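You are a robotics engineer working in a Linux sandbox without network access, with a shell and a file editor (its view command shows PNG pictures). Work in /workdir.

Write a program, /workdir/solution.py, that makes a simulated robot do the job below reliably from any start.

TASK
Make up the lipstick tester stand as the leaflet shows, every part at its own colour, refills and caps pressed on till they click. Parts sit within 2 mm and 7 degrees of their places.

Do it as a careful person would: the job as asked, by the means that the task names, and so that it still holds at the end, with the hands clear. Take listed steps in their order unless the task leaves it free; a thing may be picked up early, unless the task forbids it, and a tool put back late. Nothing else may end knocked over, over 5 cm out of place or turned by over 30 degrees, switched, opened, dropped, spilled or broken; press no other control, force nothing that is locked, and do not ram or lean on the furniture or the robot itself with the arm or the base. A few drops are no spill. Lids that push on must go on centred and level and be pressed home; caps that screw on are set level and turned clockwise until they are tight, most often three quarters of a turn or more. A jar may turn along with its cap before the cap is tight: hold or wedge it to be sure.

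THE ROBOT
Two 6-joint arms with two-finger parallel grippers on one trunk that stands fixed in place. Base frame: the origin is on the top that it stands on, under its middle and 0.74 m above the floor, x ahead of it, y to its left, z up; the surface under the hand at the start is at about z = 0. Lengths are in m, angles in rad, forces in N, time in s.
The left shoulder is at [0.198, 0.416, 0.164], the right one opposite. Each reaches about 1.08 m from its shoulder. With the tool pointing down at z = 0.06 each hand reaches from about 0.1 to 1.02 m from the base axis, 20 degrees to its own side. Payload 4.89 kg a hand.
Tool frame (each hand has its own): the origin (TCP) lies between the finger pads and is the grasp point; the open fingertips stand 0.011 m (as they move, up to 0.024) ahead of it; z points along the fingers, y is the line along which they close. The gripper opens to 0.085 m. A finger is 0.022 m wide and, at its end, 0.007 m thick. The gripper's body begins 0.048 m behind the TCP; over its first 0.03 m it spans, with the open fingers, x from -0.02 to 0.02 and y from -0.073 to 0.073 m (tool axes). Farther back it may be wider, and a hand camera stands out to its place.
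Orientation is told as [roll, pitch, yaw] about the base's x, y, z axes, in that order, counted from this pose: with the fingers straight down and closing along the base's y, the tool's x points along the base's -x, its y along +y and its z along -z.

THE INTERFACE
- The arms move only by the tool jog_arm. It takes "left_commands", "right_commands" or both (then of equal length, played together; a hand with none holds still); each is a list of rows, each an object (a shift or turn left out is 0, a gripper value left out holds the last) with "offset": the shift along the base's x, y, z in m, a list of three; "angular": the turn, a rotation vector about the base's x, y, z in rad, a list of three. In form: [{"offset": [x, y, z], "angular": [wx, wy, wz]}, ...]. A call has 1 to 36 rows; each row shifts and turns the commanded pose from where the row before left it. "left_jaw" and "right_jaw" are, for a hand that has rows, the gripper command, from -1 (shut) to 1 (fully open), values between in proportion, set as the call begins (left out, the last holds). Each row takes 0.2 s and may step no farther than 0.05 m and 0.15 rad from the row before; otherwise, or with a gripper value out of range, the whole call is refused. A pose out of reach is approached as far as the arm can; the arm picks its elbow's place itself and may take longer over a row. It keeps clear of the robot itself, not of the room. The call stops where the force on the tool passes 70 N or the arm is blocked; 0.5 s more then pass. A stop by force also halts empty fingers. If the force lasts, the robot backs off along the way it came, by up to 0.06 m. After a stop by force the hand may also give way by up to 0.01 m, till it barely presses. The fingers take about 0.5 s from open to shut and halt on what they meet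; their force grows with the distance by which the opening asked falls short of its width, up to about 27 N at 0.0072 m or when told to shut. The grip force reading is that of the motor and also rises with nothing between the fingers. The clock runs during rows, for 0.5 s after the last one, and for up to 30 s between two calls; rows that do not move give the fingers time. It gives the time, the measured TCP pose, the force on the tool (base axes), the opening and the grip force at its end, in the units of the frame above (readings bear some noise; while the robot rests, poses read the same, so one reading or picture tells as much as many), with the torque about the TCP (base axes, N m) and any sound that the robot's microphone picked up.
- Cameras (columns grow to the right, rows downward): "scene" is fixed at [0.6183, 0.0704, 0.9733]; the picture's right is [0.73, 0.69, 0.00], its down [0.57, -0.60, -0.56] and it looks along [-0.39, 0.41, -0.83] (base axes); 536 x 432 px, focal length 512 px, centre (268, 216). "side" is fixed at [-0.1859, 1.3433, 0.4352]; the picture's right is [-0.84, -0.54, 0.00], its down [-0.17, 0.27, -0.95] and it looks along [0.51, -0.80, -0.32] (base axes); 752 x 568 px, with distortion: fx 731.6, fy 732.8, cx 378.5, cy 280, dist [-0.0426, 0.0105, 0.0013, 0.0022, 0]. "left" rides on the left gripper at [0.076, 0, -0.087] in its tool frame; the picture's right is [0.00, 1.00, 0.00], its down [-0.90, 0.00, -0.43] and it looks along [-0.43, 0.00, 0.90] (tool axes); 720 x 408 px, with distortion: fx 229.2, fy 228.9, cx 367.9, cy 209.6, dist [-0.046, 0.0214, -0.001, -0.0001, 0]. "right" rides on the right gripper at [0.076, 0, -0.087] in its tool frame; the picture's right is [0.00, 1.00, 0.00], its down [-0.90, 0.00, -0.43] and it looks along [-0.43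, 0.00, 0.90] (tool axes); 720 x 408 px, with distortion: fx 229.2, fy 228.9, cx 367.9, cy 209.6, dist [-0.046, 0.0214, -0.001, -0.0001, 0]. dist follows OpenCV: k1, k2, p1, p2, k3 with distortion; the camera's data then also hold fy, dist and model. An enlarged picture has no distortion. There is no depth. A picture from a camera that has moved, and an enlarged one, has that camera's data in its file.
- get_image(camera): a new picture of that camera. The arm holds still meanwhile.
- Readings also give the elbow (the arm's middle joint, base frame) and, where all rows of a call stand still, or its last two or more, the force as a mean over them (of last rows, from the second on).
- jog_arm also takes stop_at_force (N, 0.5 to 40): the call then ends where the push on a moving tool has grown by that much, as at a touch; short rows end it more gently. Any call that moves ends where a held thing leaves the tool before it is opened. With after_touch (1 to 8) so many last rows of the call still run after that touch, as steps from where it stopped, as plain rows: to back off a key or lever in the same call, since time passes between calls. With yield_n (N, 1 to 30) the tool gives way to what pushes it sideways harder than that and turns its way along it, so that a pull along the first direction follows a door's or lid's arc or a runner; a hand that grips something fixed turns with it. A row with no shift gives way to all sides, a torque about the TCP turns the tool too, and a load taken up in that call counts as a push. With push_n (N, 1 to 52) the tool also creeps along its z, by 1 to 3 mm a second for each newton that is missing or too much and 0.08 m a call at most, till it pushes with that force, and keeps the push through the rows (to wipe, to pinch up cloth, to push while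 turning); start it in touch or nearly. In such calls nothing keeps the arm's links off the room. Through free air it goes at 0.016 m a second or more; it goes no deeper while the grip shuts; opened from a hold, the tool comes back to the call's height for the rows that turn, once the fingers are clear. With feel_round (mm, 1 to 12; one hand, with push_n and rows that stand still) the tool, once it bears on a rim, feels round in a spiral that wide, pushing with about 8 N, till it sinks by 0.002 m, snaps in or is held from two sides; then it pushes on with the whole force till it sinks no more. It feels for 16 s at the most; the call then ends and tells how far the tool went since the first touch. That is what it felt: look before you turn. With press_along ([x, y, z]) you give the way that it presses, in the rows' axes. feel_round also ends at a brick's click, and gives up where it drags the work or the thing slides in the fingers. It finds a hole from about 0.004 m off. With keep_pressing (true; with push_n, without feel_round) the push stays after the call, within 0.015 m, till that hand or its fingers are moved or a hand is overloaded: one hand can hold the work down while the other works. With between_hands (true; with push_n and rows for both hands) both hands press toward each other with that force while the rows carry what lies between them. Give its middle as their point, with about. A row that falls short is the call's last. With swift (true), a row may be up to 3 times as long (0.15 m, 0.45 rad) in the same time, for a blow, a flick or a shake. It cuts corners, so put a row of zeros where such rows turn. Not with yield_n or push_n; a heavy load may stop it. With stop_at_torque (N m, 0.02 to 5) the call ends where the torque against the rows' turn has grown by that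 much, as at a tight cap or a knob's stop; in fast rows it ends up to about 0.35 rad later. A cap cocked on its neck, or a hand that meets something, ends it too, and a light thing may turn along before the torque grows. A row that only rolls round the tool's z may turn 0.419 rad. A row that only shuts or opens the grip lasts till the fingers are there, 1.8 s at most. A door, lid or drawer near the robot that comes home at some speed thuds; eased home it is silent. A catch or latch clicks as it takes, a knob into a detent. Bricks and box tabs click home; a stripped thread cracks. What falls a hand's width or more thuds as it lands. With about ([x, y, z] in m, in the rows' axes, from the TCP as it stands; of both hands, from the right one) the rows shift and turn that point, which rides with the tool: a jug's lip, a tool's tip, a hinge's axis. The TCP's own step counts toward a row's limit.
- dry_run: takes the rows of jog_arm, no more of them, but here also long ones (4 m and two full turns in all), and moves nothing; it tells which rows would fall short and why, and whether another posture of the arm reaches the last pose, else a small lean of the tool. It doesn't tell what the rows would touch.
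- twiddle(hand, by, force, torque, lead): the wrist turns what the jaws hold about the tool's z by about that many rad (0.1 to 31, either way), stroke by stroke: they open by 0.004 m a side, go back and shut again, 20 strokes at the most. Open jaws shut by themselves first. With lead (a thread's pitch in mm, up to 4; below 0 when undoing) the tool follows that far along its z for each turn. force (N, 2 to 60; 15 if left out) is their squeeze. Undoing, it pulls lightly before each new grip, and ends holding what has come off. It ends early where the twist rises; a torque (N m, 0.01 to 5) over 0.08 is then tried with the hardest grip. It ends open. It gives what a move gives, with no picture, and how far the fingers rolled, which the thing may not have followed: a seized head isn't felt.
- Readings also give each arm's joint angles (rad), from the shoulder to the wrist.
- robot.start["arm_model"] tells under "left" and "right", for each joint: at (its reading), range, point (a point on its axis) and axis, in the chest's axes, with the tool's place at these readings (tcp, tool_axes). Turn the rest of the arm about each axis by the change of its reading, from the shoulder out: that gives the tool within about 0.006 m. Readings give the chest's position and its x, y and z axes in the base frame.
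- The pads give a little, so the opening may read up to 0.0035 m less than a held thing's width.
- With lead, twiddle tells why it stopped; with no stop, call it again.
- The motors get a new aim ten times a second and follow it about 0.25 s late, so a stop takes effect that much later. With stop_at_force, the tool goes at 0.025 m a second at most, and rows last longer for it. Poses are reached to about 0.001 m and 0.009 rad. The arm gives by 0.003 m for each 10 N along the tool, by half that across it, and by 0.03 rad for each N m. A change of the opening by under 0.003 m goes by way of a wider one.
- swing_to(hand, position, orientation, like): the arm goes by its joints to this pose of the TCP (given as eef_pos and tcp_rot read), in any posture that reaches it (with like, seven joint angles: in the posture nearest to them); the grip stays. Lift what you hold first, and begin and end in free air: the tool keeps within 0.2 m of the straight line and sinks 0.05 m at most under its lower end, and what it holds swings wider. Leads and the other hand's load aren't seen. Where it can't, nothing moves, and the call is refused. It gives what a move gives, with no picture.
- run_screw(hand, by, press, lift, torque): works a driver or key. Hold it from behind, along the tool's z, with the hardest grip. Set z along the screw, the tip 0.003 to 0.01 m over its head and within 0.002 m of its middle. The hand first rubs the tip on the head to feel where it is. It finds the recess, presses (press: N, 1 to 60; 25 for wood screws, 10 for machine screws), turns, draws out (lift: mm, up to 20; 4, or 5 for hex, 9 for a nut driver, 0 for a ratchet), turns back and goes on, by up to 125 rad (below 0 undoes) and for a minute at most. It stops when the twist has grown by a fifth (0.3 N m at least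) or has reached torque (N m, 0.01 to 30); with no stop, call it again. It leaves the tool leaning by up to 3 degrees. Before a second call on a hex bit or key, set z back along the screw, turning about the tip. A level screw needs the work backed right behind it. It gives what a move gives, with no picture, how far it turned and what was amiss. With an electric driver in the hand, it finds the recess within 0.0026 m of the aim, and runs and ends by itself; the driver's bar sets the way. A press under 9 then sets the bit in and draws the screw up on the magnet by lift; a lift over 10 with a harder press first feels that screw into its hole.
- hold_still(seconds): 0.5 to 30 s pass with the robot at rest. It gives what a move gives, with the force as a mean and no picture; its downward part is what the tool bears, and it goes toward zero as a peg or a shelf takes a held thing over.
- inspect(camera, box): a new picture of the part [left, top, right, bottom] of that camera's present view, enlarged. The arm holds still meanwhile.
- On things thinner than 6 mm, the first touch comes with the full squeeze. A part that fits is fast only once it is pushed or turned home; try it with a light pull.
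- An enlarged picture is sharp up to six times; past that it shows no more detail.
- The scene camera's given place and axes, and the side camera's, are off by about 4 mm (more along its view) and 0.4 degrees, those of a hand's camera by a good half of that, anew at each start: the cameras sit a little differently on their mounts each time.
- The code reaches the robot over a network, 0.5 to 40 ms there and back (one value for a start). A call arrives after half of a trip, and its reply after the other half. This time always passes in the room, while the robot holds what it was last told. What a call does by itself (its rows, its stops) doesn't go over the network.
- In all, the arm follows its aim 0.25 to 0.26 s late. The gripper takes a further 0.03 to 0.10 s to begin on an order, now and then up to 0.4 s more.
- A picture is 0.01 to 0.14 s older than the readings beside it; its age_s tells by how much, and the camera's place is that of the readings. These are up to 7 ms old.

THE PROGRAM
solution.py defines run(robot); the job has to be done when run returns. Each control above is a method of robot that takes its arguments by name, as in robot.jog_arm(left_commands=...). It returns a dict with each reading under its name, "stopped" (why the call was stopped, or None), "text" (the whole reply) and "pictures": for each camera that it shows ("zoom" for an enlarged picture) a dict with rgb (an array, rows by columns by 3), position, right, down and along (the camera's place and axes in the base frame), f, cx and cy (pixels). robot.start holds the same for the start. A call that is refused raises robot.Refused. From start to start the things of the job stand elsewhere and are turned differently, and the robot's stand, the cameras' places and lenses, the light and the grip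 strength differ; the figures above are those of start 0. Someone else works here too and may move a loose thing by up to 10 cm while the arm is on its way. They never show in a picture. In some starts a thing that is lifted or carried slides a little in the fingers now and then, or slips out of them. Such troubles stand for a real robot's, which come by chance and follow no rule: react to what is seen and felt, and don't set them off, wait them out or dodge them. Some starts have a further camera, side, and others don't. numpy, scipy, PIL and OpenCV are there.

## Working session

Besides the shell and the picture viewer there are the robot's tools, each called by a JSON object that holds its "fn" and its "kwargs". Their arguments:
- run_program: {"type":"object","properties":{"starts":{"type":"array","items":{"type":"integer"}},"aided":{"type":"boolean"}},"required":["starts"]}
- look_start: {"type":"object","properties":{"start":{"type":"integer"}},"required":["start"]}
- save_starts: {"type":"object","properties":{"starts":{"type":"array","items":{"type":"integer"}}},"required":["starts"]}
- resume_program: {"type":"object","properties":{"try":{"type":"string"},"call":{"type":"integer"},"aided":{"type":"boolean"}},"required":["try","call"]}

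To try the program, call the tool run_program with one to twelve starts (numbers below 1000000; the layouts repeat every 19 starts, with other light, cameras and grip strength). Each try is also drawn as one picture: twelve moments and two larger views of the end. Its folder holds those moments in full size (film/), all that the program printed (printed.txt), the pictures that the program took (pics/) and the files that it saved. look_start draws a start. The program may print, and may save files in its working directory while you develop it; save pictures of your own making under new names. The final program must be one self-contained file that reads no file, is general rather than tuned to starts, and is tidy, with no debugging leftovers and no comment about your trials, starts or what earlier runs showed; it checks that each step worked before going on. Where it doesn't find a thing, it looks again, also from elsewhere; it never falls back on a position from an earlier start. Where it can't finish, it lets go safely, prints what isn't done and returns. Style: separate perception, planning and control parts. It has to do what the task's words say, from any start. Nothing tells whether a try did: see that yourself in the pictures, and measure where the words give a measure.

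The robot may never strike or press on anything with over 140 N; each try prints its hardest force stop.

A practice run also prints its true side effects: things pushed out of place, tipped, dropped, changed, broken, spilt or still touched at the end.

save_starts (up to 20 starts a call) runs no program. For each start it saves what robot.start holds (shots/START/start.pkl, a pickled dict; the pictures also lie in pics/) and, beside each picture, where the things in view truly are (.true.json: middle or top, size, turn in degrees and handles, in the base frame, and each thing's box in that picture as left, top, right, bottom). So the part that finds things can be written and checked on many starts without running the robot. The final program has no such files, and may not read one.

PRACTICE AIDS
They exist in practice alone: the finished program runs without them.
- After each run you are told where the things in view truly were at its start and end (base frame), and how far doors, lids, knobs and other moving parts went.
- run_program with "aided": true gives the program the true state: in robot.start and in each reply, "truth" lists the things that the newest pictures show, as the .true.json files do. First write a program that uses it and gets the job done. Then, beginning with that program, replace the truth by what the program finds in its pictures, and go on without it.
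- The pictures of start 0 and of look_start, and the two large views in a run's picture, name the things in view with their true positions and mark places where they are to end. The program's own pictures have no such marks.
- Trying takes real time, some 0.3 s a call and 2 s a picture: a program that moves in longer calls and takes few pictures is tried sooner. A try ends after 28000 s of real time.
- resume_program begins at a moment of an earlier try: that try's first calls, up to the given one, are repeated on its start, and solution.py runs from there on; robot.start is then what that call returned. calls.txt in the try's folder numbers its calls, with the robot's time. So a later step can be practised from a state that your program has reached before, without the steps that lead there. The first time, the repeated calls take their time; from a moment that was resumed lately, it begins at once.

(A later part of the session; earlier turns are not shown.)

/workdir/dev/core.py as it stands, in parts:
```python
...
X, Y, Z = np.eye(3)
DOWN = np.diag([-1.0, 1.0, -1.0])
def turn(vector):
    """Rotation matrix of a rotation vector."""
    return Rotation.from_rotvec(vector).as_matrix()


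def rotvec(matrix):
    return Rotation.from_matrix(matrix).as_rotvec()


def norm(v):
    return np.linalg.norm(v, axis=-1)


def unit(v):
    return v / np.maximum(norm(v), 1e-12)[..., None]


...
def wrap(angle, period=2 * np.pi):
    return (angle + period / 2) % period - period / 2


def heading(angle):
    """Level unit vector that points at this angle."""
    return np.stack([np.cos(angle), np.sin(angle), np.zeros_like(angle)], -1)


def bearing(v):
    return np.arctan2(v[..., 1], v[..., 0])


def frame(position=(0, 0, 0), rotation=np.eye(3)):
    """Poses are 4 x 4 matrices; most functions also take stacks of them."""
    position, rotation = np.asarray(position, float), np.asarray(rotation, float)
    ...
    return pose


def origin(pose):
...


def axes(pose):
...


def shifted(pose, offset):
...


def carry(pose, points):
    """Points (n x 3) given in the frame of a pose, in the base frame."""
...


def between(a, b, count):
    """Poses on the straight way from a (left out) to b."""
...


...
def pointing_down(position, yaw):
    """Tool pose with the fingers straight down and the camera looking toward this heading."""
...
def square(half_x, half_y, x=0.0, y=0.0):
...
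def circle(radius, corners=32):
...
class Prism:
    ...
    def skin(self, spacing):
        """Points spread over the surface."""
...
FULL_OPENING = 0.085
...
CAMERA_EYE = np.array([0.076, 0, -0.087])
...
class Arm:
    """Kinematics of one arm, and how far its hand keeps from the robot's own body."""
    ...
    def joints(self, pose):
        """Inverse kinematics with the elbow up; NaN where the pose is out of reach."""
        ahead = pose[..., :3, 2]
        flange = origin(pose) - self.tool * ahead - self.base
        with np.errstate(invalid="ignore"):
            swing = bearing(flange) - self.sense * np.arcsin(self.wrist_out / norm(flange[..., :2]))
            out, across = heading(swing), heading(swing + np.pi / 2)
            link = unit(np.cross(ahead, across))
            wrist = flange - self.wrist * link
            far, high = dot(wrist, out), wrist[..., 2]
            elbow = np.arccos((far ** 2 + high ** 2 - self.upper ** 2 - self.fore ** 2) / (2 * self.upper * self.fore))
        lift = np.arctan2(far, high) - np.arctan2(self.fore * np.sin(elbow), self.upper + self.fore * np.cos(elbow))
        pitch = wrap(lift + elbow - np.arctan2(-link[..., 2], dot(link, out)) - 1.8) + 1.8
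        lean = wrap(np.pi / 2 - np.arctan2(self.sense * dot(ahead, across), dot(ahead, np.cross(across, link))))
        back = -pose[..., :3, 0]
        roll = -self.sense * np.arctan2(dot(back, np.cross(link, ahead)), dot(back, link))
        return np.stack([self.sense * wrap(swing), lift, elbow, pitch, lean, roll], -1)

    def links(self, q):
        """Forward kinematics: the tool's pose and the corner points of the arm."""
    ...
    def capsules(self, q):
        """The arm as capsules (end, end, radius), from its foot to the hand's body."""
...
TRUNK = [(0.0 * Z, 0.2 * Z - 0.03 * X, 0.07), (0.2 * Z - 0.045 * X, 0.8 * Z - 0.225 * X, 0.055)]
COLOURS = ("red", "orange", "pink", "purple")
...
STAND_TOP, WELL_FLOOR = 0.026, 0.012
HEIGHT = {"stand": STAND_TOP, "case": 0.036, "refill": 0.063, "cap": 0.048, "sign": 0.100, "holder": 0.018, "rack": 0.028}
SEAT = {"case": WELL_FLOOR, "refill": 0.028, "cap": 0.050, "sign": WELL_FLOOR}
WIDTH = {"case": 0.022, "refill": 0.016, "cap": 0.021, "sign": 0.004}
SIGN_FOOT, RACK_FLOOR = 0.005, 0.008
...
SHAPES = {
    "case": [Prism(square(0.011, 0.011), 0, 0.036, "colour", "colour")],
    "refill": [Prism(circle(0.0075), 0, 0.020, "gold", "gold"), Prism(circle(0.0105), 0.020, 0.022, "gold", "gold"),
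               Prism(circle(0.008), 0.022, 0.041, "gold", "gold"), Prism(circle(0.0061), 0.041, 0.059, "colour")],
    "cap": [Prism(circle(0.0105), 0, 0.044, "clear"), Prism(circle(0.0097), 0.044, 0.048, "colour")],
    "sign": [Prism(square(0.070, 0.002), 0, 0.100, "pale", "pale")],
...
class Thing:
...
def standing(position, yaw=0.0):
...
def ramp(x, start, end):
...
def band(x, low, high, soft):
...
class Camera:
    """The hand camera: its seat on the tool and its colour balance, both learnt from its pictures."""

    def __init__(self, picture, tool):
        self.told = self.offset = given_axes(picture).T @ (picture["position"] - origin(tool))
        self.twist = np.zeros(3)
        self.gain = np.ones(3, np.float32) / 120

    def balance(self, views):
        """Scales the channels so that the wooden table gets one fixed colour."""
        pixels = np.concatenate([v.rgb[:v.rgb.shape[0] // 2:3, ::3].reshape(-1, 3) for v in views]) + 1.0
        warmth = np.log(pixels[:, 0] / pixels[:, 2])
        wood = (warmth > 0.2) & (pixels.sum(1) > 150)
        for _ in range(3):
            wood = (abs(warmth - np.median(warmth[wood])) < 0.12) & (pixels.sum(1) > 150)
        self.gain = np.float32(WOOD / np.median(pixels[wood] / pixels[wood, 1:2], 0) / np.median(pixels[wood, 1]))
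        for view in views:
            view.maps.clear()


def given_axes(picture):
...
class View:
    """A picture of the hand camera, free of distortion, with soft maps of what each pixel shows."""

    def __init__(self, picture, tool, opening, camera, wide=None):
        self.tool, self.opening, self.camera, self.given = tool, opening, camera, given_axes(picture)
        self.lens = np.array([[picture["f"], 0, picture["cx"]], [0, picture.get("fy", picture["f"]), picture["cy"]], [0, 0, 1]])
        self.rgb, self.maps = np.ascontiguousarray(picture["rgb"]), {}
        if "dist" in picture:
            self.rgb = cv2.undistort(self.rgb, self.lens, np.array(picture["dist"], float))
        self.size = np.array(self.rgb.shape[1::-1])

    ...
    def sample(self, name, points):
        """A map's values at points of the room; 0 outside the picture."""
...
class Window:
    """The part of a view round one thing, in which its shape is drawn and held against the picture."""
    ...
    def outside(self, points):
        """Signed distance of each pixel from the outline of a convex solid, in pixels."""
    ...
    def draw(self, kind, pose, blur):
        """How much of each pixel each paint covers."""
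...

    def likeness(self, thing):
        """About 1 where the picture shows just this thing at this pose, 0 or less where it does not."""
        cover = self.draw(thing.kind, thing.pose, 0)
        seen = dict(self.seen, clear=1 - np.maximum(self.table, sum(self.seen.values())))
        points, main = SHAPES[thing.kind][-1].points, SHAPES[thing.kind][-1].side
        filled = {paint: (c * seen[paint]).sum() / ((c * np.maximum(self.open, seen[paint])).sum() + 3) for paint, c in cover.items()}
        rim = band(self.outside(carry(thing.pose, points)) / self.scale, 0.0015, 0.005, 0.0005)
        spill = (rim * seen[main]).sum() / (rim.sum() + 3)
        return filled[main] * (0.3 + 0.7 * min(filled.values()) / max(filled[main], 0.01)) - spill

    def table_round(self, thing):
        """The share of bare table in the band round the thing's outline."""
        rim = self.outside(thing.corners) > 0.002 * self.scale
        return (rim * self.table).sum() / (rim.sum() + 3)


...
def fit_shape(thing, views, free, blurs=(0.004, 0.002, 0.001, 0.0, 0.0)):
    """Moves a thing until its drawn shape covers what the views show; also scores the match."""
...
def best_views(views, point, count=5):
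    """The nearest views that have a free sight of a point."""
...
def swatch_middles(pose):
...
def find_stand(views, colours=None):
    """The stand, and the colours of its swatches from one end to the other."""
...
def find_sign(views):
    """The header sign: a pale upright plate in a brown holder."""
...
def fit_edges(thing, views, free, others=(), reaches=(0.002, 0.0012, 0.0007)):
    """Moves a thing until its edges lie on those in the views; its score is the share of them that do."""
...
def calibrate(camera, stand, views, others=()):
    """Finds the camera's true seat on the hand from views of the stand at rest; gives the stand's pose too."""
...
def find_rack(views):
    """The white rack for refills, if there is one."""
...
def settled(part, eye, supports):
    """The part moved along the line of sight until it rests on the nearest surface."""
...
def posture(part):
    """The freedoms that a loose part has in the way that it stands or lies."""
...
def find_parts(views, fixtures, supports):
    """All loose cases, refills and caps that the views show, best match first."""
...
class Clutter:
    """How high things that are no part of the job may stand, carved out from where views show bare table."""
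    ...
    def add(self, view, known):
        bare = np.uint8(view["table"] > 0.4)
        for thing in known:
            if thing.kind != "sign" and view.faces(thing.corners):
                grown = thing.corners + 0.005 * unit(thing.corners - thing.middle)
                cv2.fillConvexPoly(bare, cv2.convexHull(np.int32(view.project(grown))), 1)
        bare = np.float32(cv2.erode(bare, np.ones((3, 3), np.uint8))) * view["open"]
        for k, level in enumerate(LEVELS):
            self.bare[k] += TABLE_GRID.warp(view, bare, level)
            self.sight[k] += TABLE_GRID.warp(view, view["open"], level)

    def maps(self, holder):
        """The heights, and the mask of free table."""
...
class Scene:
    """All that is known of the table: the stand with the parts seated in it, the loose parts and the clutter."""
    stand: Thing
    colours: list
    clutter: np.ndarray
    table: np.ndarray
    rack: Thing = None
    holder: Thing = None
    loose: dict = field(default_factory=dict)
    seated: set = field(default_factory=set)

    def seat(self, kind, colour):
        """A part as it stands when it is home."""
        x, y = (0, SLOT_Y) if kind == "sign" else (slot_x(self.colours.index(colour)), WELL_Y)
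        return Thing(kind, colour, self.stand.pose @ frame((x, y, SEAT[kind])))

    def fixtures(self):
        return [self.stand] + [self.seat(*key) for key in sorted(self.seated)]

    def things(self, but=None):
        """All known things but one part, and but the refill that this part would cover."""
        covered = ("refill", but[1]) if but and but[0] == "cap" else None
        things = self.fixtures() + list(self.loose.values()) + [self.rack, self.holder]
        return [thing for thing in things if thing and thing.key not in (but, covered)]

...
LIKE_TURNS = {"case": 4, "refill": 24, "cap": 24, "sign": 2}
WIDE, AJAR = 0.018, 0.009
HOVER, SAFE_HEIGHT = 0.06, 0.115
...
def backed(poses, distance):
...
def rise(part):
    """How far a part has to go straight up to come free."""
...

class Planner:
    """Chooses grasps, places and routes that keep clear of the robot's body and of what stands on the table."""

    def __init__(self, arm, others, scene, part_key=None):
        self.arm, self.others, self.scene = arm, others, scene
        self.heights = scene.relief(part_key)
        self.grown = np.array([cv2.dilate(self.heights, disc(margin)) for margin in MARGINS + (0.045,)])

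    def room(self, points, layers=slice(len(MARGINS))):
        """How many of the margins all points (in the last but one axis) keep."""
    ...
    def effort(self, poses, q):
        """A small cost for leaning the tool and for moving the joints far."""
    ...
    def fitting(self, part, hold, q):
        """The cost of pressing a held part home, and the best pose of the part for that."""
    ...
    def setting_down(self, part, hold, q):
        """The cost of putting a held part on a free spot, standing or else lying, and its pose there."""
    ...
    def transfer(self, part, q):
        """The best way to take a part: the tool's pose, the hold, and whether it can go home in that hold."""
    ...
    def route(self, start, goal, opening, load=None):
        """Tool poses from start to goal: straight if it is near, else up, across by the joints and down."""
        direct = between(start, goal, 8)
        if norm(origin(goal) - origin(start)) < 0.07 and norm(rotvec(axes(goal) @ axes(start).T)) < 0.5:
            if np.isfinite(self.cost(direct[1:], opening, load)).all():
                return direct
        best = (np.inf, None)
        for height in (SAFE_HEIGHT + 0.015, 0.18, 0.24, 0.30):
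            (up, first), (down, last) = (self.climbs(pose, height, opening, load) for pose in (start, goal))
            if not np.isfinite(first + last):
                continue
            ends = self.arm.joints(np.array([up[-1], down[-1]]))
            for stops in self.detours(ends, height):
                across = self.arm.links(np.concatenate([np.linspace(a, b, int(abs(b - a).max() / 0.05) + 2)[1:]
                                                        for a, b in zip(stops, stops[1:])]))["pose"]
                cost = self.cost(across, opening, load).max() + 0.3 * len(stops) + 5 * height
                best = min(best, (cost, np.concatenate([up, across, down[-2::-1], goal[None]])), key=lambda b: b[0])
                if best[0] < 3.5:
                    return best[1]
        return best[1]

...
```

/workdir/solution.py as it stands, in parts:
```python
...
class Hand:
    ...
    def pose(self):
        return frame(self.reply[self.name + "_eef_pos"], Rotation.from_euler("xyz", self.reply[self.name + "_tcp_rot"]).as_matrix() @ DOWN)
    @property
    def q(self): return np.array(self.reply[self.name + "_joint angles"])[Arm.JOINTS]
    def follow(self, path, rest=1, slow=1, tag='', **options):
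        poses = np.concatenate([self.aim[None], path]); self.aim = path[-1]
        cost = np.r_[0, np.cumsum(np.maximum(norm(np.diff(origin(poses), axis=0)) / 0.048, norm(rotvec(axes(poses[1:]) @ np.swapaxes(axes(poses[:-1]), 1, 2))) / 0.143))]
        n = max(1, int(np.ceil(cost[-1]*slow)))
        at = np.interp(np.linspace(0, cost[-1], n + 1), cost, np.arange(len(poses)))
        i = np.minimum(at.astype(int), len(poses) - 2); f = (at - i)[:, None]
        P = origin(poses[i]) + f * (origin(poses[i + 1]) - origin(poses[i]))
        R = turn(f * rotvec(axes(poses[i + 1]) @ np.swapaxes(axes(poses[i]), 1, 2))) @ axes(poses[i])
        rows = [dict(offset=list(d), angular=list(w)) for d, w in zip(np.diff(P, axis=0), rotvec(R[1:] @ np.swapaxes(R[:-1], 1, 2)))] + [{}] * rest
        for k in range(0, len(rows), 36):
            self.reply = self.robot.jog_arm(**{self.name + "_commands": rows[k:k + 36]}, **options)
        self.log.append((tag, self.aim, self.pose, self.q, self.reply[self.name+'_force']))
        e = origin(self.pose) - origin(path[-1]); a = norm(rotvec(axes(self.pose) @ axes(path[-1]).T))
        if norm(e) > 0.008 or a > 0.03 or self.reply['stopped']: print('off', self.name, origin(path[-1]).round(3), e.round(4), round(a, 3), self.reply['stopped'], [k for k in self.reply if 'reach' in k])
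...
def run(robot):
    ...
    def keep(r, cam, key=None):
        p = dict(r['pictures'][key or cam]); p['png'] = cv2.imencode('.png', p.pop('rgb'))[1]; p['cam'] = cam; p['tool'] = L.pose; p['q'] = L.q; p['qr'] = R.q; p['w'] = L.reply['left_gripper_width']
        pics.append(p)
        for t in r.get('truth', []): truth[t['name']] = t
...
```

```bash
cd /workdir && python - <<'E'
s=open('src/c_see.py').read()
a=s.index('    def likeness(self'); b=s.index('    def table_round')
s=s[:a]+'''    def likeness(self, thing, whole=True):
        """About 1 where the picture shows just this thing (or its painted end) at this pose, 0 or less where it does not."""
        cover = self.draw(thing.kind, thing.pose, 0)
        seen = dict(self.seen, clear=1 - np.maximum(self.table, sum(self.seen.values())))
        end = SHAPES[thing.kind][-1]
        filled = {paint: (c * seen[paint]).sum() / ((c * np.maximum(self.open, seen[paint])).sum() + 3) for paint, c in cover.items()}
        rim = band(self.outside(carry(thing.pose, end.points)) / self.scale, 0.0015, 0.005, 0.0005)
        spill = (rim * seen[end.side]).sum() / (rim.sum() + 3)
        return (0.3 * filled[end.side] + 0.7 * min(filled.values()) if whole else filled[end.side]) - spill

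'''+s[b:]
s=s.replace("def __init__(self, picture, tool, opening, camera, wide=None):","def __init__(self, picture, tool, opening, camera):")
open('src/c_see.py','w').write(s)
s=open('src/e_map.py').read()
s=s.replace('''    def things(self''','''    def supports(self):
        return [thing for thing in (self.stand, self.rack) if thing]

    def note(self, parts):
        """Takes in the loose parts that new views show, the best match of each sort."""
        for part in parts[::-1]:
            if part.key not in self.seated and all(norm(part.middle - place) > 0.02 for place in self.decoys):
                self.loose[part.key] = part
                if part.kind == "sign":
                    self.holder = Thing("holder", "", shifted(part.pose, -SIGN_FOOT * Z))

    def things(self''')
s=s.replace('''    seated: set = field(default_factory=set)
''','''    seated: set = field(default_factory=set)
    decoys: list = field(default_factory=list)
''')
s+='''

def hiding(scene, thing):
    """The known things that may hide some of this one."""
    return [other for other in scene.things() if other.key != thing.key and norm(other.middle - thing.middle) < 0.16]


def see_loose(part, view, scene):
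    """A loose part as one close view shows it; None if it is no longer there."""
    free = posture(part)
    rough = fit_shape(part, [view], free.replace("z", "").replace("t", ""))
    seen = fit_edges(rough, [view], free, hiding(scene, part))
    if "z" in free:
        seen = fit_edges(settled(seen, view.eye, scene.supports()), [view], "xyt", hiding(scene, part), (0.001, 0.0007))
    return seen if seen.score > 0.25 and Window(view, seen).likeness(seen, False) > 0.35 else None


def see_held(part, view, sure):
    """A part in the fingers: it keeps its place along them and its lean, unless the view shows that it slid."""
    closing, axis = view.tool[:3, 1], part.pose[:3, 2]
    pivot = np.cross(closing, part.middle - origin(view.tool))
    moves = 0.001 * np.array([np.r_[np.cross(closing, axis), 0 * X], np.r_[closing, 0 * X], np.r_[axis, 0 * X], np.r_[pivot, closing] / 0.04])
    firm = fit_edges(part, [view], moves[:2])
    slid = max((fit_edges(start, [view], moves) for start in (firm, fit_shape(part, [view], moves))), key=lambda fit: fit.score)
    seen = firm if sure and firm.score > slid.score - 0.08 else slid
    return seen if seen.score > 0.25 else None


def see_stand(view, scene, held=None):
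    """The stand as one close view shows it; None if it is no longer about where it was."""
    others = scene.fixtures()[1:] + [held] * bool(held)
    stand = fit_edges(scene.stand, [view], "xyw", others, (0.003, 0.0015, 0.0008))
    marks = swatch_middles(stand.pose)
    coloured = sum(view.sample(colour, marks[k:k + 1] + square(0.008, 0.004) @ axes(stand.pose).T).mean() for k, colour in enumerate(scene.colours))
    return stand if stand.score > 0.45 and coloured > 1 else None


def see_seated(key, view, scene):
    """How far a part stands above its seat; None if the view does not show it there."""
    seat = scene.seat(*key)
    others = [other for other in scene.fixtures() if other.key != key and (other.kind == "case" or other.colour != seat.colour or other.kind == "stand")]
    fits = [fit_edges(replace(seat, pose=shifted(seat.pose, up * Z)), [view], "z", others) for up in (0, 0.004, 0.008, 0.013, 0.018)]
    best = max(fits, key=lambda fit: fit.score - 3 * abs(origin(fit.pose)[2] - SEAT[seat.kind]))
    return origin(best.pose)[2] - SEAT[seat.kind] if best.score > 0.2 else None
'''
open('src/e_map.py','w').write(s)
s=open('src/f_plan.py').read()
s=s.replace('''"""Tool poses from start to goal: straight if it is near, else up, across by the joints and down."""''','''"""Legs of tool poses from start to goal: straight if it is near, else up, across by the joints and down."""''')
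s=s.replace("                return direct\n","                return [direct]\n")
s=s.replace("np.concatenate([up, across, down[-2::-1], goal[None]]))","[up, across, between(down[-1], goal, 8)])")
s=s.replace('''class Planner:''','''def clamped(part, tool):
    """A part as the closing fingers leave it: midway between them and square to their pads."""
    inside = np.linalg.inv(tool) @ part.pose
    axis = unit(inside[:3, 2] * (1, 0, 1))
    squared = frame(carry(inside, HEIGHT[part.kind] / 2 * Z[None])[0] * (1, 0, 1) - HEIGHT[part.kind] / 2 * axis,
                    np.stack([np.cross(Y, axis), Y, axis], -1))
    return replace(part, pose=tool @ squared)


def nearest_like(goal, pose):
    """Of the poses that look the same as a goal, the one nearest to this pose."""
    spin = bearing((axes(goal.pose).T @ axes(pose))[:, 1]) - np.pi / 2
    spin -= wrap(spin, 2 * np.pi / LIKE_TURNS[goal.kind]) * (goal.kind in ("case", "sign"))
    return goal.pose @ standing(np.zeros(3), spin)


def load_points(part, tool):
    """Points on a held part, in the tool's frame."""
    return carry(np.linalg.inv(tool) @ part.pose, np.concatenate([solid.skin(0.008) for solid in SHAPES[part.kind]]))


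def survey_pose(base, reach, azimuth, height):
    """The tool pointing down, with the wide side of the picture along the arm."""
    return pointing_down(base * (1, 1, 0) + reach * heading(azimuth) + height * Z, azimuth - np.pi / 2)


class Planner:''')
s+='''
    def viewpoints(self, point, opening, q, count, height, load=None):
        """Tool poses from which the camera looks down on a point from different sides."""
        yaws, aside = (a.ravel() for a in np.meshgrid(np.radians(np.arange(0, 360, 20)), (0.0, 0.06, 0.12, 0.18)))
        out = unit((point - self.arm.base) * (1, 1, 0))
        poses = pointing_down(point * (1, 1, 0) + height * Z + aside[:, None] * out + 0.02 * heading(yaws), yaws)
        eyes = carry(poses, CAMERA_EYE[None])[:, 0]
        sight = np.einsum("nji,nj->ni", axes(poses), unit(point - eyes))
        cost = self.cost(poses, opening, load) + self.effort(poses, q) + 10 * aside + 12 * ramp(-sight[:, 0], 0.45, 0.65)
        chosen = []
        while len(chosen) < count and np.isfinite(cost.min()):
            chosen.append(poses[cost.argmin()])
            cost = cost + 6 * ramp(norm(eyes - eyes[cost.argmin()]), 0.15, 0.0)
        return chosen
'''
open('src/f_plan.py','w').write(s)
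E
cat > src/g_hand.py <<'E'


# ======================================================================================
# Control
# ======================================================================================

FAST, GENTLE, SLOW, CREEP = 0.045, 0.02, 0.005, 0.001
PARKED = np.array([0.5, 0.0, 1.05, 2.62, np.pi / 2])


class Trouble(Exception):
    """A step did not go as planned; the robot has to look again."""


class Hand:
    """One arm with its gripper and its camera."""

    def __init__(self, robot, name):
        self.robot, self.name, self.arm = robot, name, Arm(name, robot.start)
        self.reply, self.clicked = robot.start, False
        self.aim = self.pose
        self.camera = Camera(robot.start["pictures"][name], self.pose)

    @property
    def pose(self):
        return frame(self.reply[self.name + "_eef_pos"], Rotation.from_euler("xyz", self.reply[self.name + "_tcp_rot"]).as_matrix() @ DOWN)

    @property
    def q(self):
        return np.array(self.reply[self.name + "_joint angles"])[Arm.JOINTS]

    @property
    def opening(self):
        return self.reply[self.name + "_gripper_width"]

    @property
    def force(self):
        return np.array(self.reply[self.name + "_force"])

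    def play(self, rows, **options):
        """Runs rows of jog_arm; tells whether they ran to their end."""
        for first in range(0, len(rows), 36):
            self.reply = self.robot.jog_arm(**{self.name + "_commands": rows[first:first + 36]}, **options)
            self.clicked |= any(sound in str(self.reply.get("heard")) for sound in ("snap", "click"))
            if self.reply["stopped"] or any("out of reach" in key for key in self.reply):
                self.aim = self.pose
                return False
        return True

    def rows_along(self, path, step):
        """Rows of even length that lead from the present aim through the poses of a path."""
        poses = np.concatenate([self.aim[None], path])
        shifts, turns = np.diff(origin(poses), axis=0), rotvec(axes(poses[1:]) @ np.swapaxes(axes(poses[:-1]), 1, 2))
        done = np.r_[0, np.cumsum(np.maximum(norm(shifts) / step, norm(turns) / min(0.14, 0.03 + 4 * step)) + 1e-9)]
        at = np.interp(np.linspace(0, done[-1], int(done[-1]) + 2), done, np.arange(len(poses)))
        leg = np.minimum(at.astype(int), len(path) - 1)
        share = (at - leg)[:, None]
        places, rotations = origin(poses[leg]) + share * shifts[leg], turn(share * turns[leg]) @ axes(poses[leg])
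        self.aim = path[-1]
        return [{"offset": shift.tolist(), "angular": spin.tolist()}
                for shift, spin in zip(np.diff(places, axis=0), rotvec(rotations[1:] @ np.swapaxes(rotations[:-1], 1, 2)))]

    def travel(self, legs):
        """Moves through free air: gently on the legs up and down, fast across."""
        rows = []
        for k, leg in enumerate(legs):
            rows += self.rows_along(leg, FAST if k == 1 else GENTLE) + [{}]
        if not self.play(rows) or norm(origin(self.pose) - origin(legs[-1][-1])) > 0.012:
            self.aim = self.pose
            raise Trouble("the arm did not get where it was sent")

    def swing(self, *goals):
        """Moves through free air by the joints."""
        stops = self.arm.joints(np.array([self.aim, *goals]))
        path = self.arm.links(np.concatenate([np.linspace(a, b, 30)[1:] for a, b in zip(stops, stops[1:])]))["pose"]
        return self.play(self.rows_along(path, FAST) + [{}])

    def shift_to(self, goal, step, **options):
        """Moves straight to a pose, and learns from where the tool ends how it follows its aim."""
        arrived = self.play(self.rows_along(goal[None], step), **options)
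        if arrived and step <= SLOW and norm(origin(self.pose) - origin(goal)) < 0.003:
            self.aim = frame(origin(goal) + 0.3 * (origin(self.pose) - origin(goal)), axes(self.pose))
        return arrived

    def set_opening(self, opening):
        self.play([{}, {}], **{self.name + "_jaw": float(np.clip(2 * opening / FULL_OPENING - 1, -1, 1))})

    def view(self, points=None):
        """A new picture: the whole one, or enlarged round some points of the room."""
        if points is None:
            picture = self.robot.get_image(camera=self.name)["pictures"][self.name]
        else:
            picture = self.robot.inspect(camera=self.name, box=self.box_round(points))["pictures"]["zoom"]
        return View(picture, self.pose, self.opening, self.camera)

    def box_round(self, points):
        picture = self.robot.start["pictures"][self.name]
        size = np.array(picture["rgb"].shape[1::-1])
        inside = carry(np.linalg.inv(self.pose), points) - CAMERA_EYE
        seen = inside @ self.camera.mount
        pixels = picture["f"] * seen[:, :2] / np.maximum(seen[:, 2:], 0.02) + (picture["cx"], picture["cy"])
        low, high = np.clip(pixels.min(0) - 14, 0, size), np.clip(pixels.max(0) + 14, 0, size)
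        half = size / 2 * np.clip(((high - low) / size).max(), 0.33, 0.95)
        middle = np.clip((low + high) / 2, half, size - half)
        return [int(v) for v in np.r_[middle - half, middle + half]]
E
cat > src/h_job.py <<'E'


SURVEY_RINGS = ((0.30, 0.24, np.linspace(110, -85, 8)), (0.48, 0.30, np.linspace(-72, 75, 7)))
FAR_RING = (0.70, 0.30, (-48, -62))
MOUTH = {"case": STAND_TOP, "refill": 0.048, "cap": 0.092, "sign": STAND_TOP}
STEPS = [[(kind, colour) for colour in COLOURS] for kind in ("case", "refill", "cap")] + [[("sign", "")]]
TRIES = 7


class Job:
    """The steps of the leaflet, each checked by eye and by feel."""

    def __init__(self, robot):
        self.hand, self.idle = Hand(robot, "left"), Hand(robot, "right")
        self.scene, self.others = None, TRUNK
        self.held, self.in_hand = None, None

    # ----- Looking

    def park_idle_arm(self):
        """Raises the right arm out of the left one's way."""
        last = np.r_[PARKED, self.idle.q[5]]
        first = np.r_[self.idle.q[0], last[1:3], last[2] + 0.6, last[4:]]
        self.idle.swing(*self.idle.arm.links(np.array([first, last]))["pose"])
        self.others = TRUNK + self.idle.arm.capsules(self.idle.q)

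    def ring_views(self, ring, views):
        """Views from a circle round the arm's base, where earlier views show the table under it."""
        reach, height, azimuths = ring
        taken = []
        for azimuth in np.radians(azimuths):
            pose = survey_pose(self.hand.arm.base, reach, azimuth, height)
            below = origin(pose) * (1, 1, 0) + circle(0.08, 12)
            if views and max(view.sample("table", below).mean() for view in views) < 0.2:
                continue
            if self.scene:
                self.go(pose)
            else:
                self.hand.swing(pose)
            taken.append(self.hand.view())
        return taken

    def first_survey(self):
        """Finds the stand, the parts and the clutter, and calibrates the camera on the stand."""
        views = self.ring_views(SURVEY_RINGS[0], [])
        self.hand.camera.balance(views)
        views += self.ring_views(SURVEY_RINGS[1], views)
        stand, colours = find_stand(views)
        if not stand:
            views += self.ring_views(FAR_RING, views)
            stand, colours = find_stand(views)
        if not stand:
            raise Trouble("the stand is not to be seen")
        stand = calibrate(self.hand.camera, stand, best_views(views, stand.middle, 6))
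        self.scene = survey_scene(views, stand, colours, [self.hand.arm.base, self.idle.arm.base])
        if any(key not in self.scene.loose or norm((self.scene.loose[key].middle - self.hand.arm.base)[:2]) > 0.56
               for step in STEPS for key in step):
            views += self.ring_views(FAR_RING, views)
            self.scene = survey_scene(views, stand, colours, [self.hand.arm.base, self.idle.arm.base])
        close = self.views_of(stand, 3, 0.17, zoom=True)
        if all(see_stand(view, self.scene) for view in close):
            self.scene.stand = calibrate(self.hand.camera, stand, close + best_views(views, stand.middle, 3))

    def views_of(self, thing, count, height, zoom=False):
        """Views of a thing from several sides."""
        views = []
        for pose in self.planner().viewpoints(thing.middle, self.hand.opening, self.hand.q, count, height, self.load()):
            self.go(pose)
            views.append(self.hand.view(thing.corners if zoom else None))
        return views

    def search(self, key):
        """Looks for a loose part: first round where it was, then all over the table."""
        last = self.scene.loose.get(key)
        for everywhere in (False, True) if last else (True,):
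            views = [view for ring in SURVEY_RINGS for view in self.ring_views(ring, self.scene.views)] if everywhere else self.views_of(last, 4, 0.2)
            self.scene.stand = locate_stand(views, self.scene) or self.scene.stand
            found = [find_sign(views)] if key[0] == "sign" else find_parts(views, self.scene.fixtures(), self.scene.supports())
            found = [part for part in found if part and part.score > (0.25 if everywhere else 0.35)]
            self.scene.note([part for part in found if part.key == key or part.score > 0.45])
            if self.scene.loose.get(key) is not last:
                return
        raise Trouble("a part is not to be seen")

    def find_stand_again(self):
        for count in (1, 3):
            stand = locate_stand(self.views_of(self.scene.stand, count, 0.24), self.scene)
            if stand:
                self.scene.stand = stand
                return
        raise Trouble("the stand is not to be seen")

    # ----- Moving

    def planner(self, key=None):
        return Planner(self.hand.arm, self.others, self.scene, key or (self.held.key if self.held else None))

    @property
    def carried(self):
        """The held part where it is now."""
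        return replace(self.held, pose=self.hand.pose @ self.in_hand)

    def load(self):
        return load_points(self.carried, self.hand.pose) if self.held else None

    def go(self, goal):
        legs = self.planner().route(self.hand.aim, goal, self.hand.opening, self.load())
        if legs is None:
            raise Trouble("there is no free way")
        self.hand.travel(legs)
        self.check_grip()

    def check_grip(self):
        if self.held and not -0.004 < self.hand.opening - WIDTH[self.held.kind] < 0.011 or self.held and self.hand.opening < 0.0015:
            raise Trouble("the part is not in the fingers")

    def take(self, key):
        """Picks a loose part up; tells whether it can go home in this hold."""
        hand, part = self.hand, self.scene.loose[key]
        plan = self.planner(key).transfer(part, hand.q)[1]
        for _ in range(4):
            if plan is None:
                raise Trouble("there is no way to take the part")
            pose, hold, direct = plan
            if abs(hand.opening - hold.opening) > 0.002:
                hand.set_opening(hold.opening)
            self.go(backed(pose, HOVER))
            seen = see_loose(part, hand.view(None if key[0] == "sign" else part.corners), self.scene)
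            if seen is None:
                raise Trouble("the part is not where it was")
            self.scene.note([seen])
            if norm(seen.middle - part.middle) < 0.005 and norm(rotvec(axes(seen.pose) @ axes(part.pose).T)) < 0.15:
                break
            part = seen
            plan = self.planner(key).transfer(part, hand.q)[1]
        else:
            raise Trouble("the part does not hold still")
        pose = seen.pose @ np.linalg.inv(part.pose) @ pose
        hand.shift_to(backed(pose, HOVER - 0.01), SLOW)
        if not hand.shift_to(backed(pose, 0.008), SLOW, stop_at_force=4) or not hand.shift_to(pose, 2 * CREEP, stop_at_force=4):
            if norm(origin(hand.pose) - origin(pose)) > 0.004:
                raise Trouble("the fingers met something")
        hand.set_opening(0)
        self.held, self.in_hand = seen, np.linalg.inv(hand.pose) @ clamped(seen, hand.pose).pose
        self.check_grip()
        hand.shift_to(shifted(hand.aim, rise(seen) * Z), SLOW)
        self.check_grip()
        self.look_at_held(hand.view(self.carried.corners), seen.tilt < 0.01)
        return direct

    def look_at_held(self, view, sure=True):
        seen = see_held(self.carried, view, sure)
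        if seen is None:
            raise Trouble("the part is not seen in the fingers")
        self.in_hand = np.linalg.inv(view.tool) @ seen.pose

    def let_go(self, lift):
        """Opens the fingers a little and draws them straight up."""
        self.scene.loose[self.held.key] = self.carried
        self.hand.set_opening(max(self.hand.opening, WIDTH[self.held.kind]) + AJAR)
        self.held = None
        self.hand.shift_to(shifted(self.hand.aim, 0.015 * Z), SLOW)
        self.hand.shift_to(shifted(self.hand.aim, (lift - 0.015) * Z), GENTLE)

    def set_down(self):
        """Stands or lays the held part on a free spot of the table."""
        cost, goal = self.planner().setting_down(self.carried, np.linalg.inv(self.in_hand), self.hand.q)
        if not np.isfinite(cost):
            raise Trouble("there is no room to put the part down")
        self.go(shifted(goal, 0.04 * Z) @ np.linalg.inv(self.in_hand))
        self.look_at_held(self.hand.view(self.carried.corners))
        pose = goal @ np.linalg.inv(self.in_hand)
        self.hand.shift_to(shifted(pose, 0.008 * Z), SLOW, stop_at_force=3)
        self.hand.shift_to(shifted(pose, -0.004 * Z), CREEP, stop_at_force=2)
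        part = replace(self.held, pose=goal)
        self.let_go(0.04)
        self.scene.note([part])

    def line_up(self):
        """Brings the held part just over its seat; gives the tool's pose with the part home."""
        kind, key = self.held.kind, self.held.key
        goal, height = None, SAFE_HEIGHT
        for _ in range(8):
            hold = np.linalg.inv(self.in_hand)
            if goal is None:
                cost, goal = self.planner().fitting(self.held, hold, self.hand.q)
                if not np.isfinite(cost):
                    raise Trouble("the part cannot go home in this hold")
            pose = shifted(goal, (height - SEAT[kind]) * Z) @ hold
            if norm(origin(pose) - origin(self.hand.aim)) > 0.1 or height == SAFE_HEIGHT:
                self.go(pose)
            else:
                self.hand.shift_to(frame(origin(pose) * (1, 1, 0) + origin(self.hand.aim)[2] * Z, axes(pose)), SLOW)
                self.hand.shift_to(pose, 2 * SLOW)
            self.check_grip()
            view = self.hand.view(np.concatenate([self.carried.corners, swatch_middles(self.scene.stand.pose)]))
            self.look_at_held(view)
            stand = see_stand(view, self.scene, self.carried)
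            if stand is None:
                self.find_stand_again()
                goal, height = None, SAFE_HEIGHT
                continue
            self.scene.stand = stand
            goal = nearest_like(self.scene.seat(*key), self.carried.pose)
            change = np.linalg.inv(pose) @ shifted(goal, (height - SEAT[kind]) * Z) @ np.linalg.inv(self.in_hand)
            if norm(origin(change)) > 0.006 or norm(rotvec(axes(change))) > 0.08:
                goal, height = None, SAFE_HEIGHT
            elif height == SAFE_HEIGHT:
                height = MOUTH[kind] + 0.008
            else:
                return goal @ np.linalg.inv(self.in_hand)
        raise Trouble("the part does not line up")

    def press_home(self, home):
        """Lowers the held part into its seat and presses; tells whether it went home."""
        hand, kind = self.hand, self.held.kind
        hand.shift_to(shifted(home, (MOUTH[kind] + 0.003 - SEAT[kind]) * Z), 2 * CREEP)
        hand.clicked, free = False, hand.force
        for limit in (5, 7, 9, 11, 13, 15):
            hand.shift_to(shifted(home, -0.006 * Z), CREEP, stop_at_force=limit)
            self.check_grip()
            short = origin(hand.pose)[2] - origin(home)[2]
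            if short < 0.0015 and (hand.clicked or kind in ("case", "sign")):
                return True
            home = shifted(home, 0.0002 * (hand.force - free) * (1, 1, 0))
        return False

    def fit(self):
        """Presses the held part home, lets go, and sees that it stays there."""
        key, kind = self.held.key, self.held.kind
        self.press_home(self.line_up())
        self.let_go(SAFE_HEIGHT - SEAT[kind] - 0.03 if kind != "cap" else 0.05)
        seat = self.scene.seat(*key)
        view = self.hand.view(np.concatenate([seat.corners, swatch_middles(self.scene.stand.pose)]))
        self.scene.seated.add(key)
        self.scene.stand = see_stand(view, self.scene) or self.scene.stand
        above = see_seated(key, view, self.scene)
        if above is None or above > 0.002:
            self.scene.seated.remove(key)
            raise Trouble("the part is not home")
        del self.scene.loose[key]

    def recover(self):
        """Gets the hand free and empty after a trouble."""
        if self.held:
            try:
                self.check_grip()
                self.set_down()
            except Trouble:
                self.scene.loose[self.held.key] = self.carried
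                self.held = None
        self.hand.set_opening(max(self.hand.opening, 0.03))

    def bring_home(self, key):
        lost = key not in self.scene.loose
        for _ in range(TRIES):
            try:
                if lost:
                    self.search(key)
                lost = False
                if not self.take(key):
                    self.set_down()
                    continue
                self.fit()
                return
            except Trouble as trouble:
                self.why = str(trouble)
                self.recover()
                lost = True

    def work(self):
        self.park_idle_arm()
        self.first_survey()
        for step in STEPS:
            for key in sorted(step, key=lambda key: norm((self.scene.seat(*key).middle - self.hand.arm.base)[:2])):
                self.bring_home(key)
            if not self.scene.seated.issuperset(step):
                return


def run(robot):
    job = Job(robot)
    try:
        job.work()
    except Trouble as trouble:
        print("Stopped:", trouble)
    undone = [" ".join(key[::-1]).strip() for step in STEPS for key in step if not job.scene or key not in job.scene.seated]
    print("Not done: " + ", ".join(undone) if undone else "The tester stand is made up.")
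E
python - <<'E'
s=open('/workdir/src/e_map.py').read()
s=s.replace('''    table: np.ndarray
''','''    table: np.ndarray
    views: list
''')
s=s.replace('''def hiding(''','''def survey_scene(views, stand, colours, bases):
    """Builds the scene from views of the whole table."""
    rack, sign = find_rack(views), find_sign(views)
    scene = Scene(stand, colours, None, None, views, rack)
    scene.note(find_parts(views, [stand], scene.supports()) + [sign] * bool(sign))
    clutter = Clutter([base * (1, 1, 0) for base in bases])
    for view in views:
        clutter.add(view, [thing for thing in scene.things() if thing.kind not in ("sign", "holder")])
    scene.clutter, scene.table = clutter.maps(scene.holder)
    return scene


def locate_stand(views, scene):
    """The stand wherever it may be in these views, or None."""
    stand = find_stand(views, scene.colours)[0]
    if stand:
        others = replace(scene, stand=stand).fixtures()[1:]
        stand = fit_edges(stand, best_views(views, stand.middle, 3) or views, "xyw", others, (0.005, 0.003, 0.0015))
    return stand if stand and stand.score > 0.35 else None


def hiding(''')
s=s.replace('''if thing.kind != "sign" and view.faces''','''if view.faces''')
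open('/workdir/src/e_map.py','w').write(s)
s=open('/workdir/src/c_see.py').read()
s=s.replace('''        self.twist = np.zeros(3)
''','''        self.mount, self.twist = axes(tool).T @ given_axes(picture), np.zeros(3)
''')
open('/workdir/src/c_see.py','w').write(s)
E
cat > dev/rec.py <<'E'


# ---- practice recorder
import pickle, time as _time, traceback
LOG, CALLS, TRUTH, EVENTS = [], [], {}, []
def _tn(t): return {'case':'%s lipstick case','cap':'%s-topped cap','refill':'%s lipstick refill','sign':'%scream header sign','stand':'%sblack tester stand'}[t.kind]%t.colour
def _f(v, k=1000, d=1): return '(' + ' '.join(('%.' + str(d) + 'f') % (k * x) for x in v) + ')'
def _log(*a, loud=False):
    line = '#%d %.0fs ' % (len(CALLS), CALLS[-1][2]['time'] if CALLS and 'time' in CALLS[-1][2] else 0) + ' '.join(map(str, a)); LOG.append(line)
    if loud: print(line)
class _Rec:
    def __init__(self, robot): self.robot, self.start, self.Refused = robot, robot.start, robot.Refused
    def __getattr__(self, name):
        def call(**k):
            r = getattr(self.robot, name)(**k); s = dict(r)
            s['pictures'] = {c: dict(p, rgb=cv2.imencode('.jpg', p['rgb'], [cv2.IMWRITE_JPEG_QUALITY, 98, cv2.IMWRITE_JPEG_SAMPLING_FACTOR, cv2.IMWRITE_JPEG_SAMPLING_FACTOR_444])[1]) for c, p in (r.get('pictures') or {}).items()}
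            CALLS.append((name, k, s))
            for t in r.get('truth', []) or []: TRUTH[t['name']] = t
            if name == 'jog_arm' and (r['stopped'] or r.get('heard') or 'stop_at_force' in k or 'push_n' in k):
                _log('  jog', {a: b for a, b in k.items() if 'commands' not in a}, _f(r['left_eef_pos']), 'F', _f(r['left_force'], 1), 'w%.1f' % (1e3 * r['left_gripper_width']), r.get('heard') or '', (r['stopped'] or '')[:70], [x for x in r if ' ' in x and 'joint' not in x and 'chest' not in x] or '')
            return r
        return call
def _err(t):
    T = TRUTH.get(_tn(t))
    return 'err ' + _f(t.middle - T['centre']) + ' tilt %.0f/%d' % (np.degrees(t.tilt), T['tilt']) if T else ''
def _watch(name, show):
    fn = globals()[name]
    def w(*a, **k):
        r = fn(*a, **k); _log(' ', name, show(r, *a))
        views = [x for x in a if isinstance(x, View)]
        EVENTS.append((name, len(CALLS), [replace(x, views=None, clutter=None, table=None, loose=dict(x.loose), seated=set(x.seated)) if isinstance(x, Scene) else None if isinstance(x, View) else x for x in a],
                       r, (views[0].tool, views[0].opening, dict(vars(views[0].camera))), dict(TRUTH)))
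        return r
    globals()[name] = w
def _d(r, t): return 'None' if r is None else '%s s%.2f d%s a%s %s' % (r.name, r.score, _f(r.middle - t.middle), _f(rotvec(axes(r.pose) @ axes(t.pose).T), 57.3), _err(r))
_watch('see_loose', lambda r, p, *a: _d(r, p)); _watch('see_held', lambda r, p, *a: _d(r, p)); _watch('see_stand', lambda r, v, s, *a: _d(r, s.stand))
_watch('see_seated', lambda r, k, *a: '%s %s' % (k, r if r is None else round(1e3 * r, 1)))
def _method(cls, name, show=None, loud=False):
    fn = getattr(cls, name)
    def w(self, *a, **k):
        if not show: _log(name, [x for x in a if isinstance(x, tuple)] or '', loud=loud)
        r = fn(self, *a, **k)
        if show: _log(' ', name, show(self, r, *a))
        return r
    setattr(cls, name, w)
for n in ('take', 'fit', 'press_home', 'let_go'): _method(Job, n)
for n in ('set_down', 'search', 'find_stand_again'): _method(Job, n, loud=True)
_method(Planner, 'transfer', lambda s, r, p, q: 'c%.1f' % r[0] + (' lean %.0f doubt %.1f direct %s' % (np.degrees(np.arccos(min(1, -r[1][1].pose[2, 2]))) * np.sign(r[1][1].pose[2, 0]), r[1][1].doubt, r[1][2]) if r[1] else ''))
_method(Job, 'first_survey', lambda s, r: 'cam %s %s | ' % (_f(s.hand.camera.offset - s.hand.camera.told), _f(s.hand.camera.twist)) + '; '.join('%s %.2f %s' % (p.name, p.score, _err(p)) for p in s.scene.loose.values()))
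def _tinit(self, *a): Exception.__init__(self, *a); _log('TROUBLE', *a, loud=True)
Trouble.__init__ = _tinit
_run = run
def run(robot):
    t0 = _time.process_time()
    try: _run(_Rec(robot))
    except Exception: print(traceback.format_exc()[-900:])
    finally:
        _log('end cpu %.0f' % (_time.process_time() - t0), loud=True); open('log.txt', 'w').write('\n'.join(LOG) + '\n')
        def plain(x):
            if isinstance(x, (Thing, Scene)): return (type(x).__name__, {k: plain(v) for k, v in vars(x).items()})
            if isinstance(x, dict): return {k: plain(v) for k, v in x.items()}
            return type(x)(plain(v) for v in x) if isinstance(x, (list, tuple)) else x
        pickle.dump(dict(calls=CALLS, events=plain(EVENTS), start=dict(robot.start)), open('rec.pkl', 'wb'))
E
cat > build.sh <<'E'
cd /workdir; cat src/*.py > dev/core.py
if [ "$1" = rec ]; then cat dev/core.py dev/rec.py $2 > solution.py; fi
if [ "$1" = final ]; then cp dev/core.py solution.py; fi
E
sh build.sh rec; python -c "import solution"; python -m pyflakes solution.py 2>/dev/null | head; wc -l dev/core.py; grep -n "jog_arm" runs/010_start10/calls.txt | head -3; ls runs/010_start10
```

```text
1728 dev/core.py
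1:1 3.8 s jog_arm
2:2 4.9 s jog_arm
4:4 6.8 s jog_arm
calls.txt
film
film.png
pics
printed.txt
solution.py
survey.pkl
```

```bash
cd /workdir && ls && wc -l src/* dev/rec.py && cat build.sh && ls runs | tail -20
```

```text
build.sh
col1.py
col2.py
col3.py
col4.py
dev
e1.py
e2.py
exp_head.py
geo1.py
geo2.py
hm.py
hm2.py
kin0.py
kin_core.py
mont.py
obs.pkl
pics
runs
shots
solution.py
src
start0
t1.py
v
  260 src/a_base.py
   88 src/b_things.py
  334 src/c_see.py
  222 src/d_fine.py
  166 src/e_map.py
  265 src/f_plan.py
  105 src/g_hand.py
  288 src/h_job.py
   63 dev/rec.py
 1791 total
cd /workdir; cat src/*.py > dev/core.py
if [ "$1" = rec ]; then cat dev/core.py dev/rec.py $2 > solution.py; fi
if [ "$1" = final ]; then cp dev/core.py solution.py; fi
009_start0
009_start1
009_start2
009_start3
009_start4
009_start5
009_start6
009_start7
009_start8
009_start9
010_start10
010_start11
010_start12
010_start13
010_start14
010_start15
010_start16
010_start17
010_start18
010_start7
```

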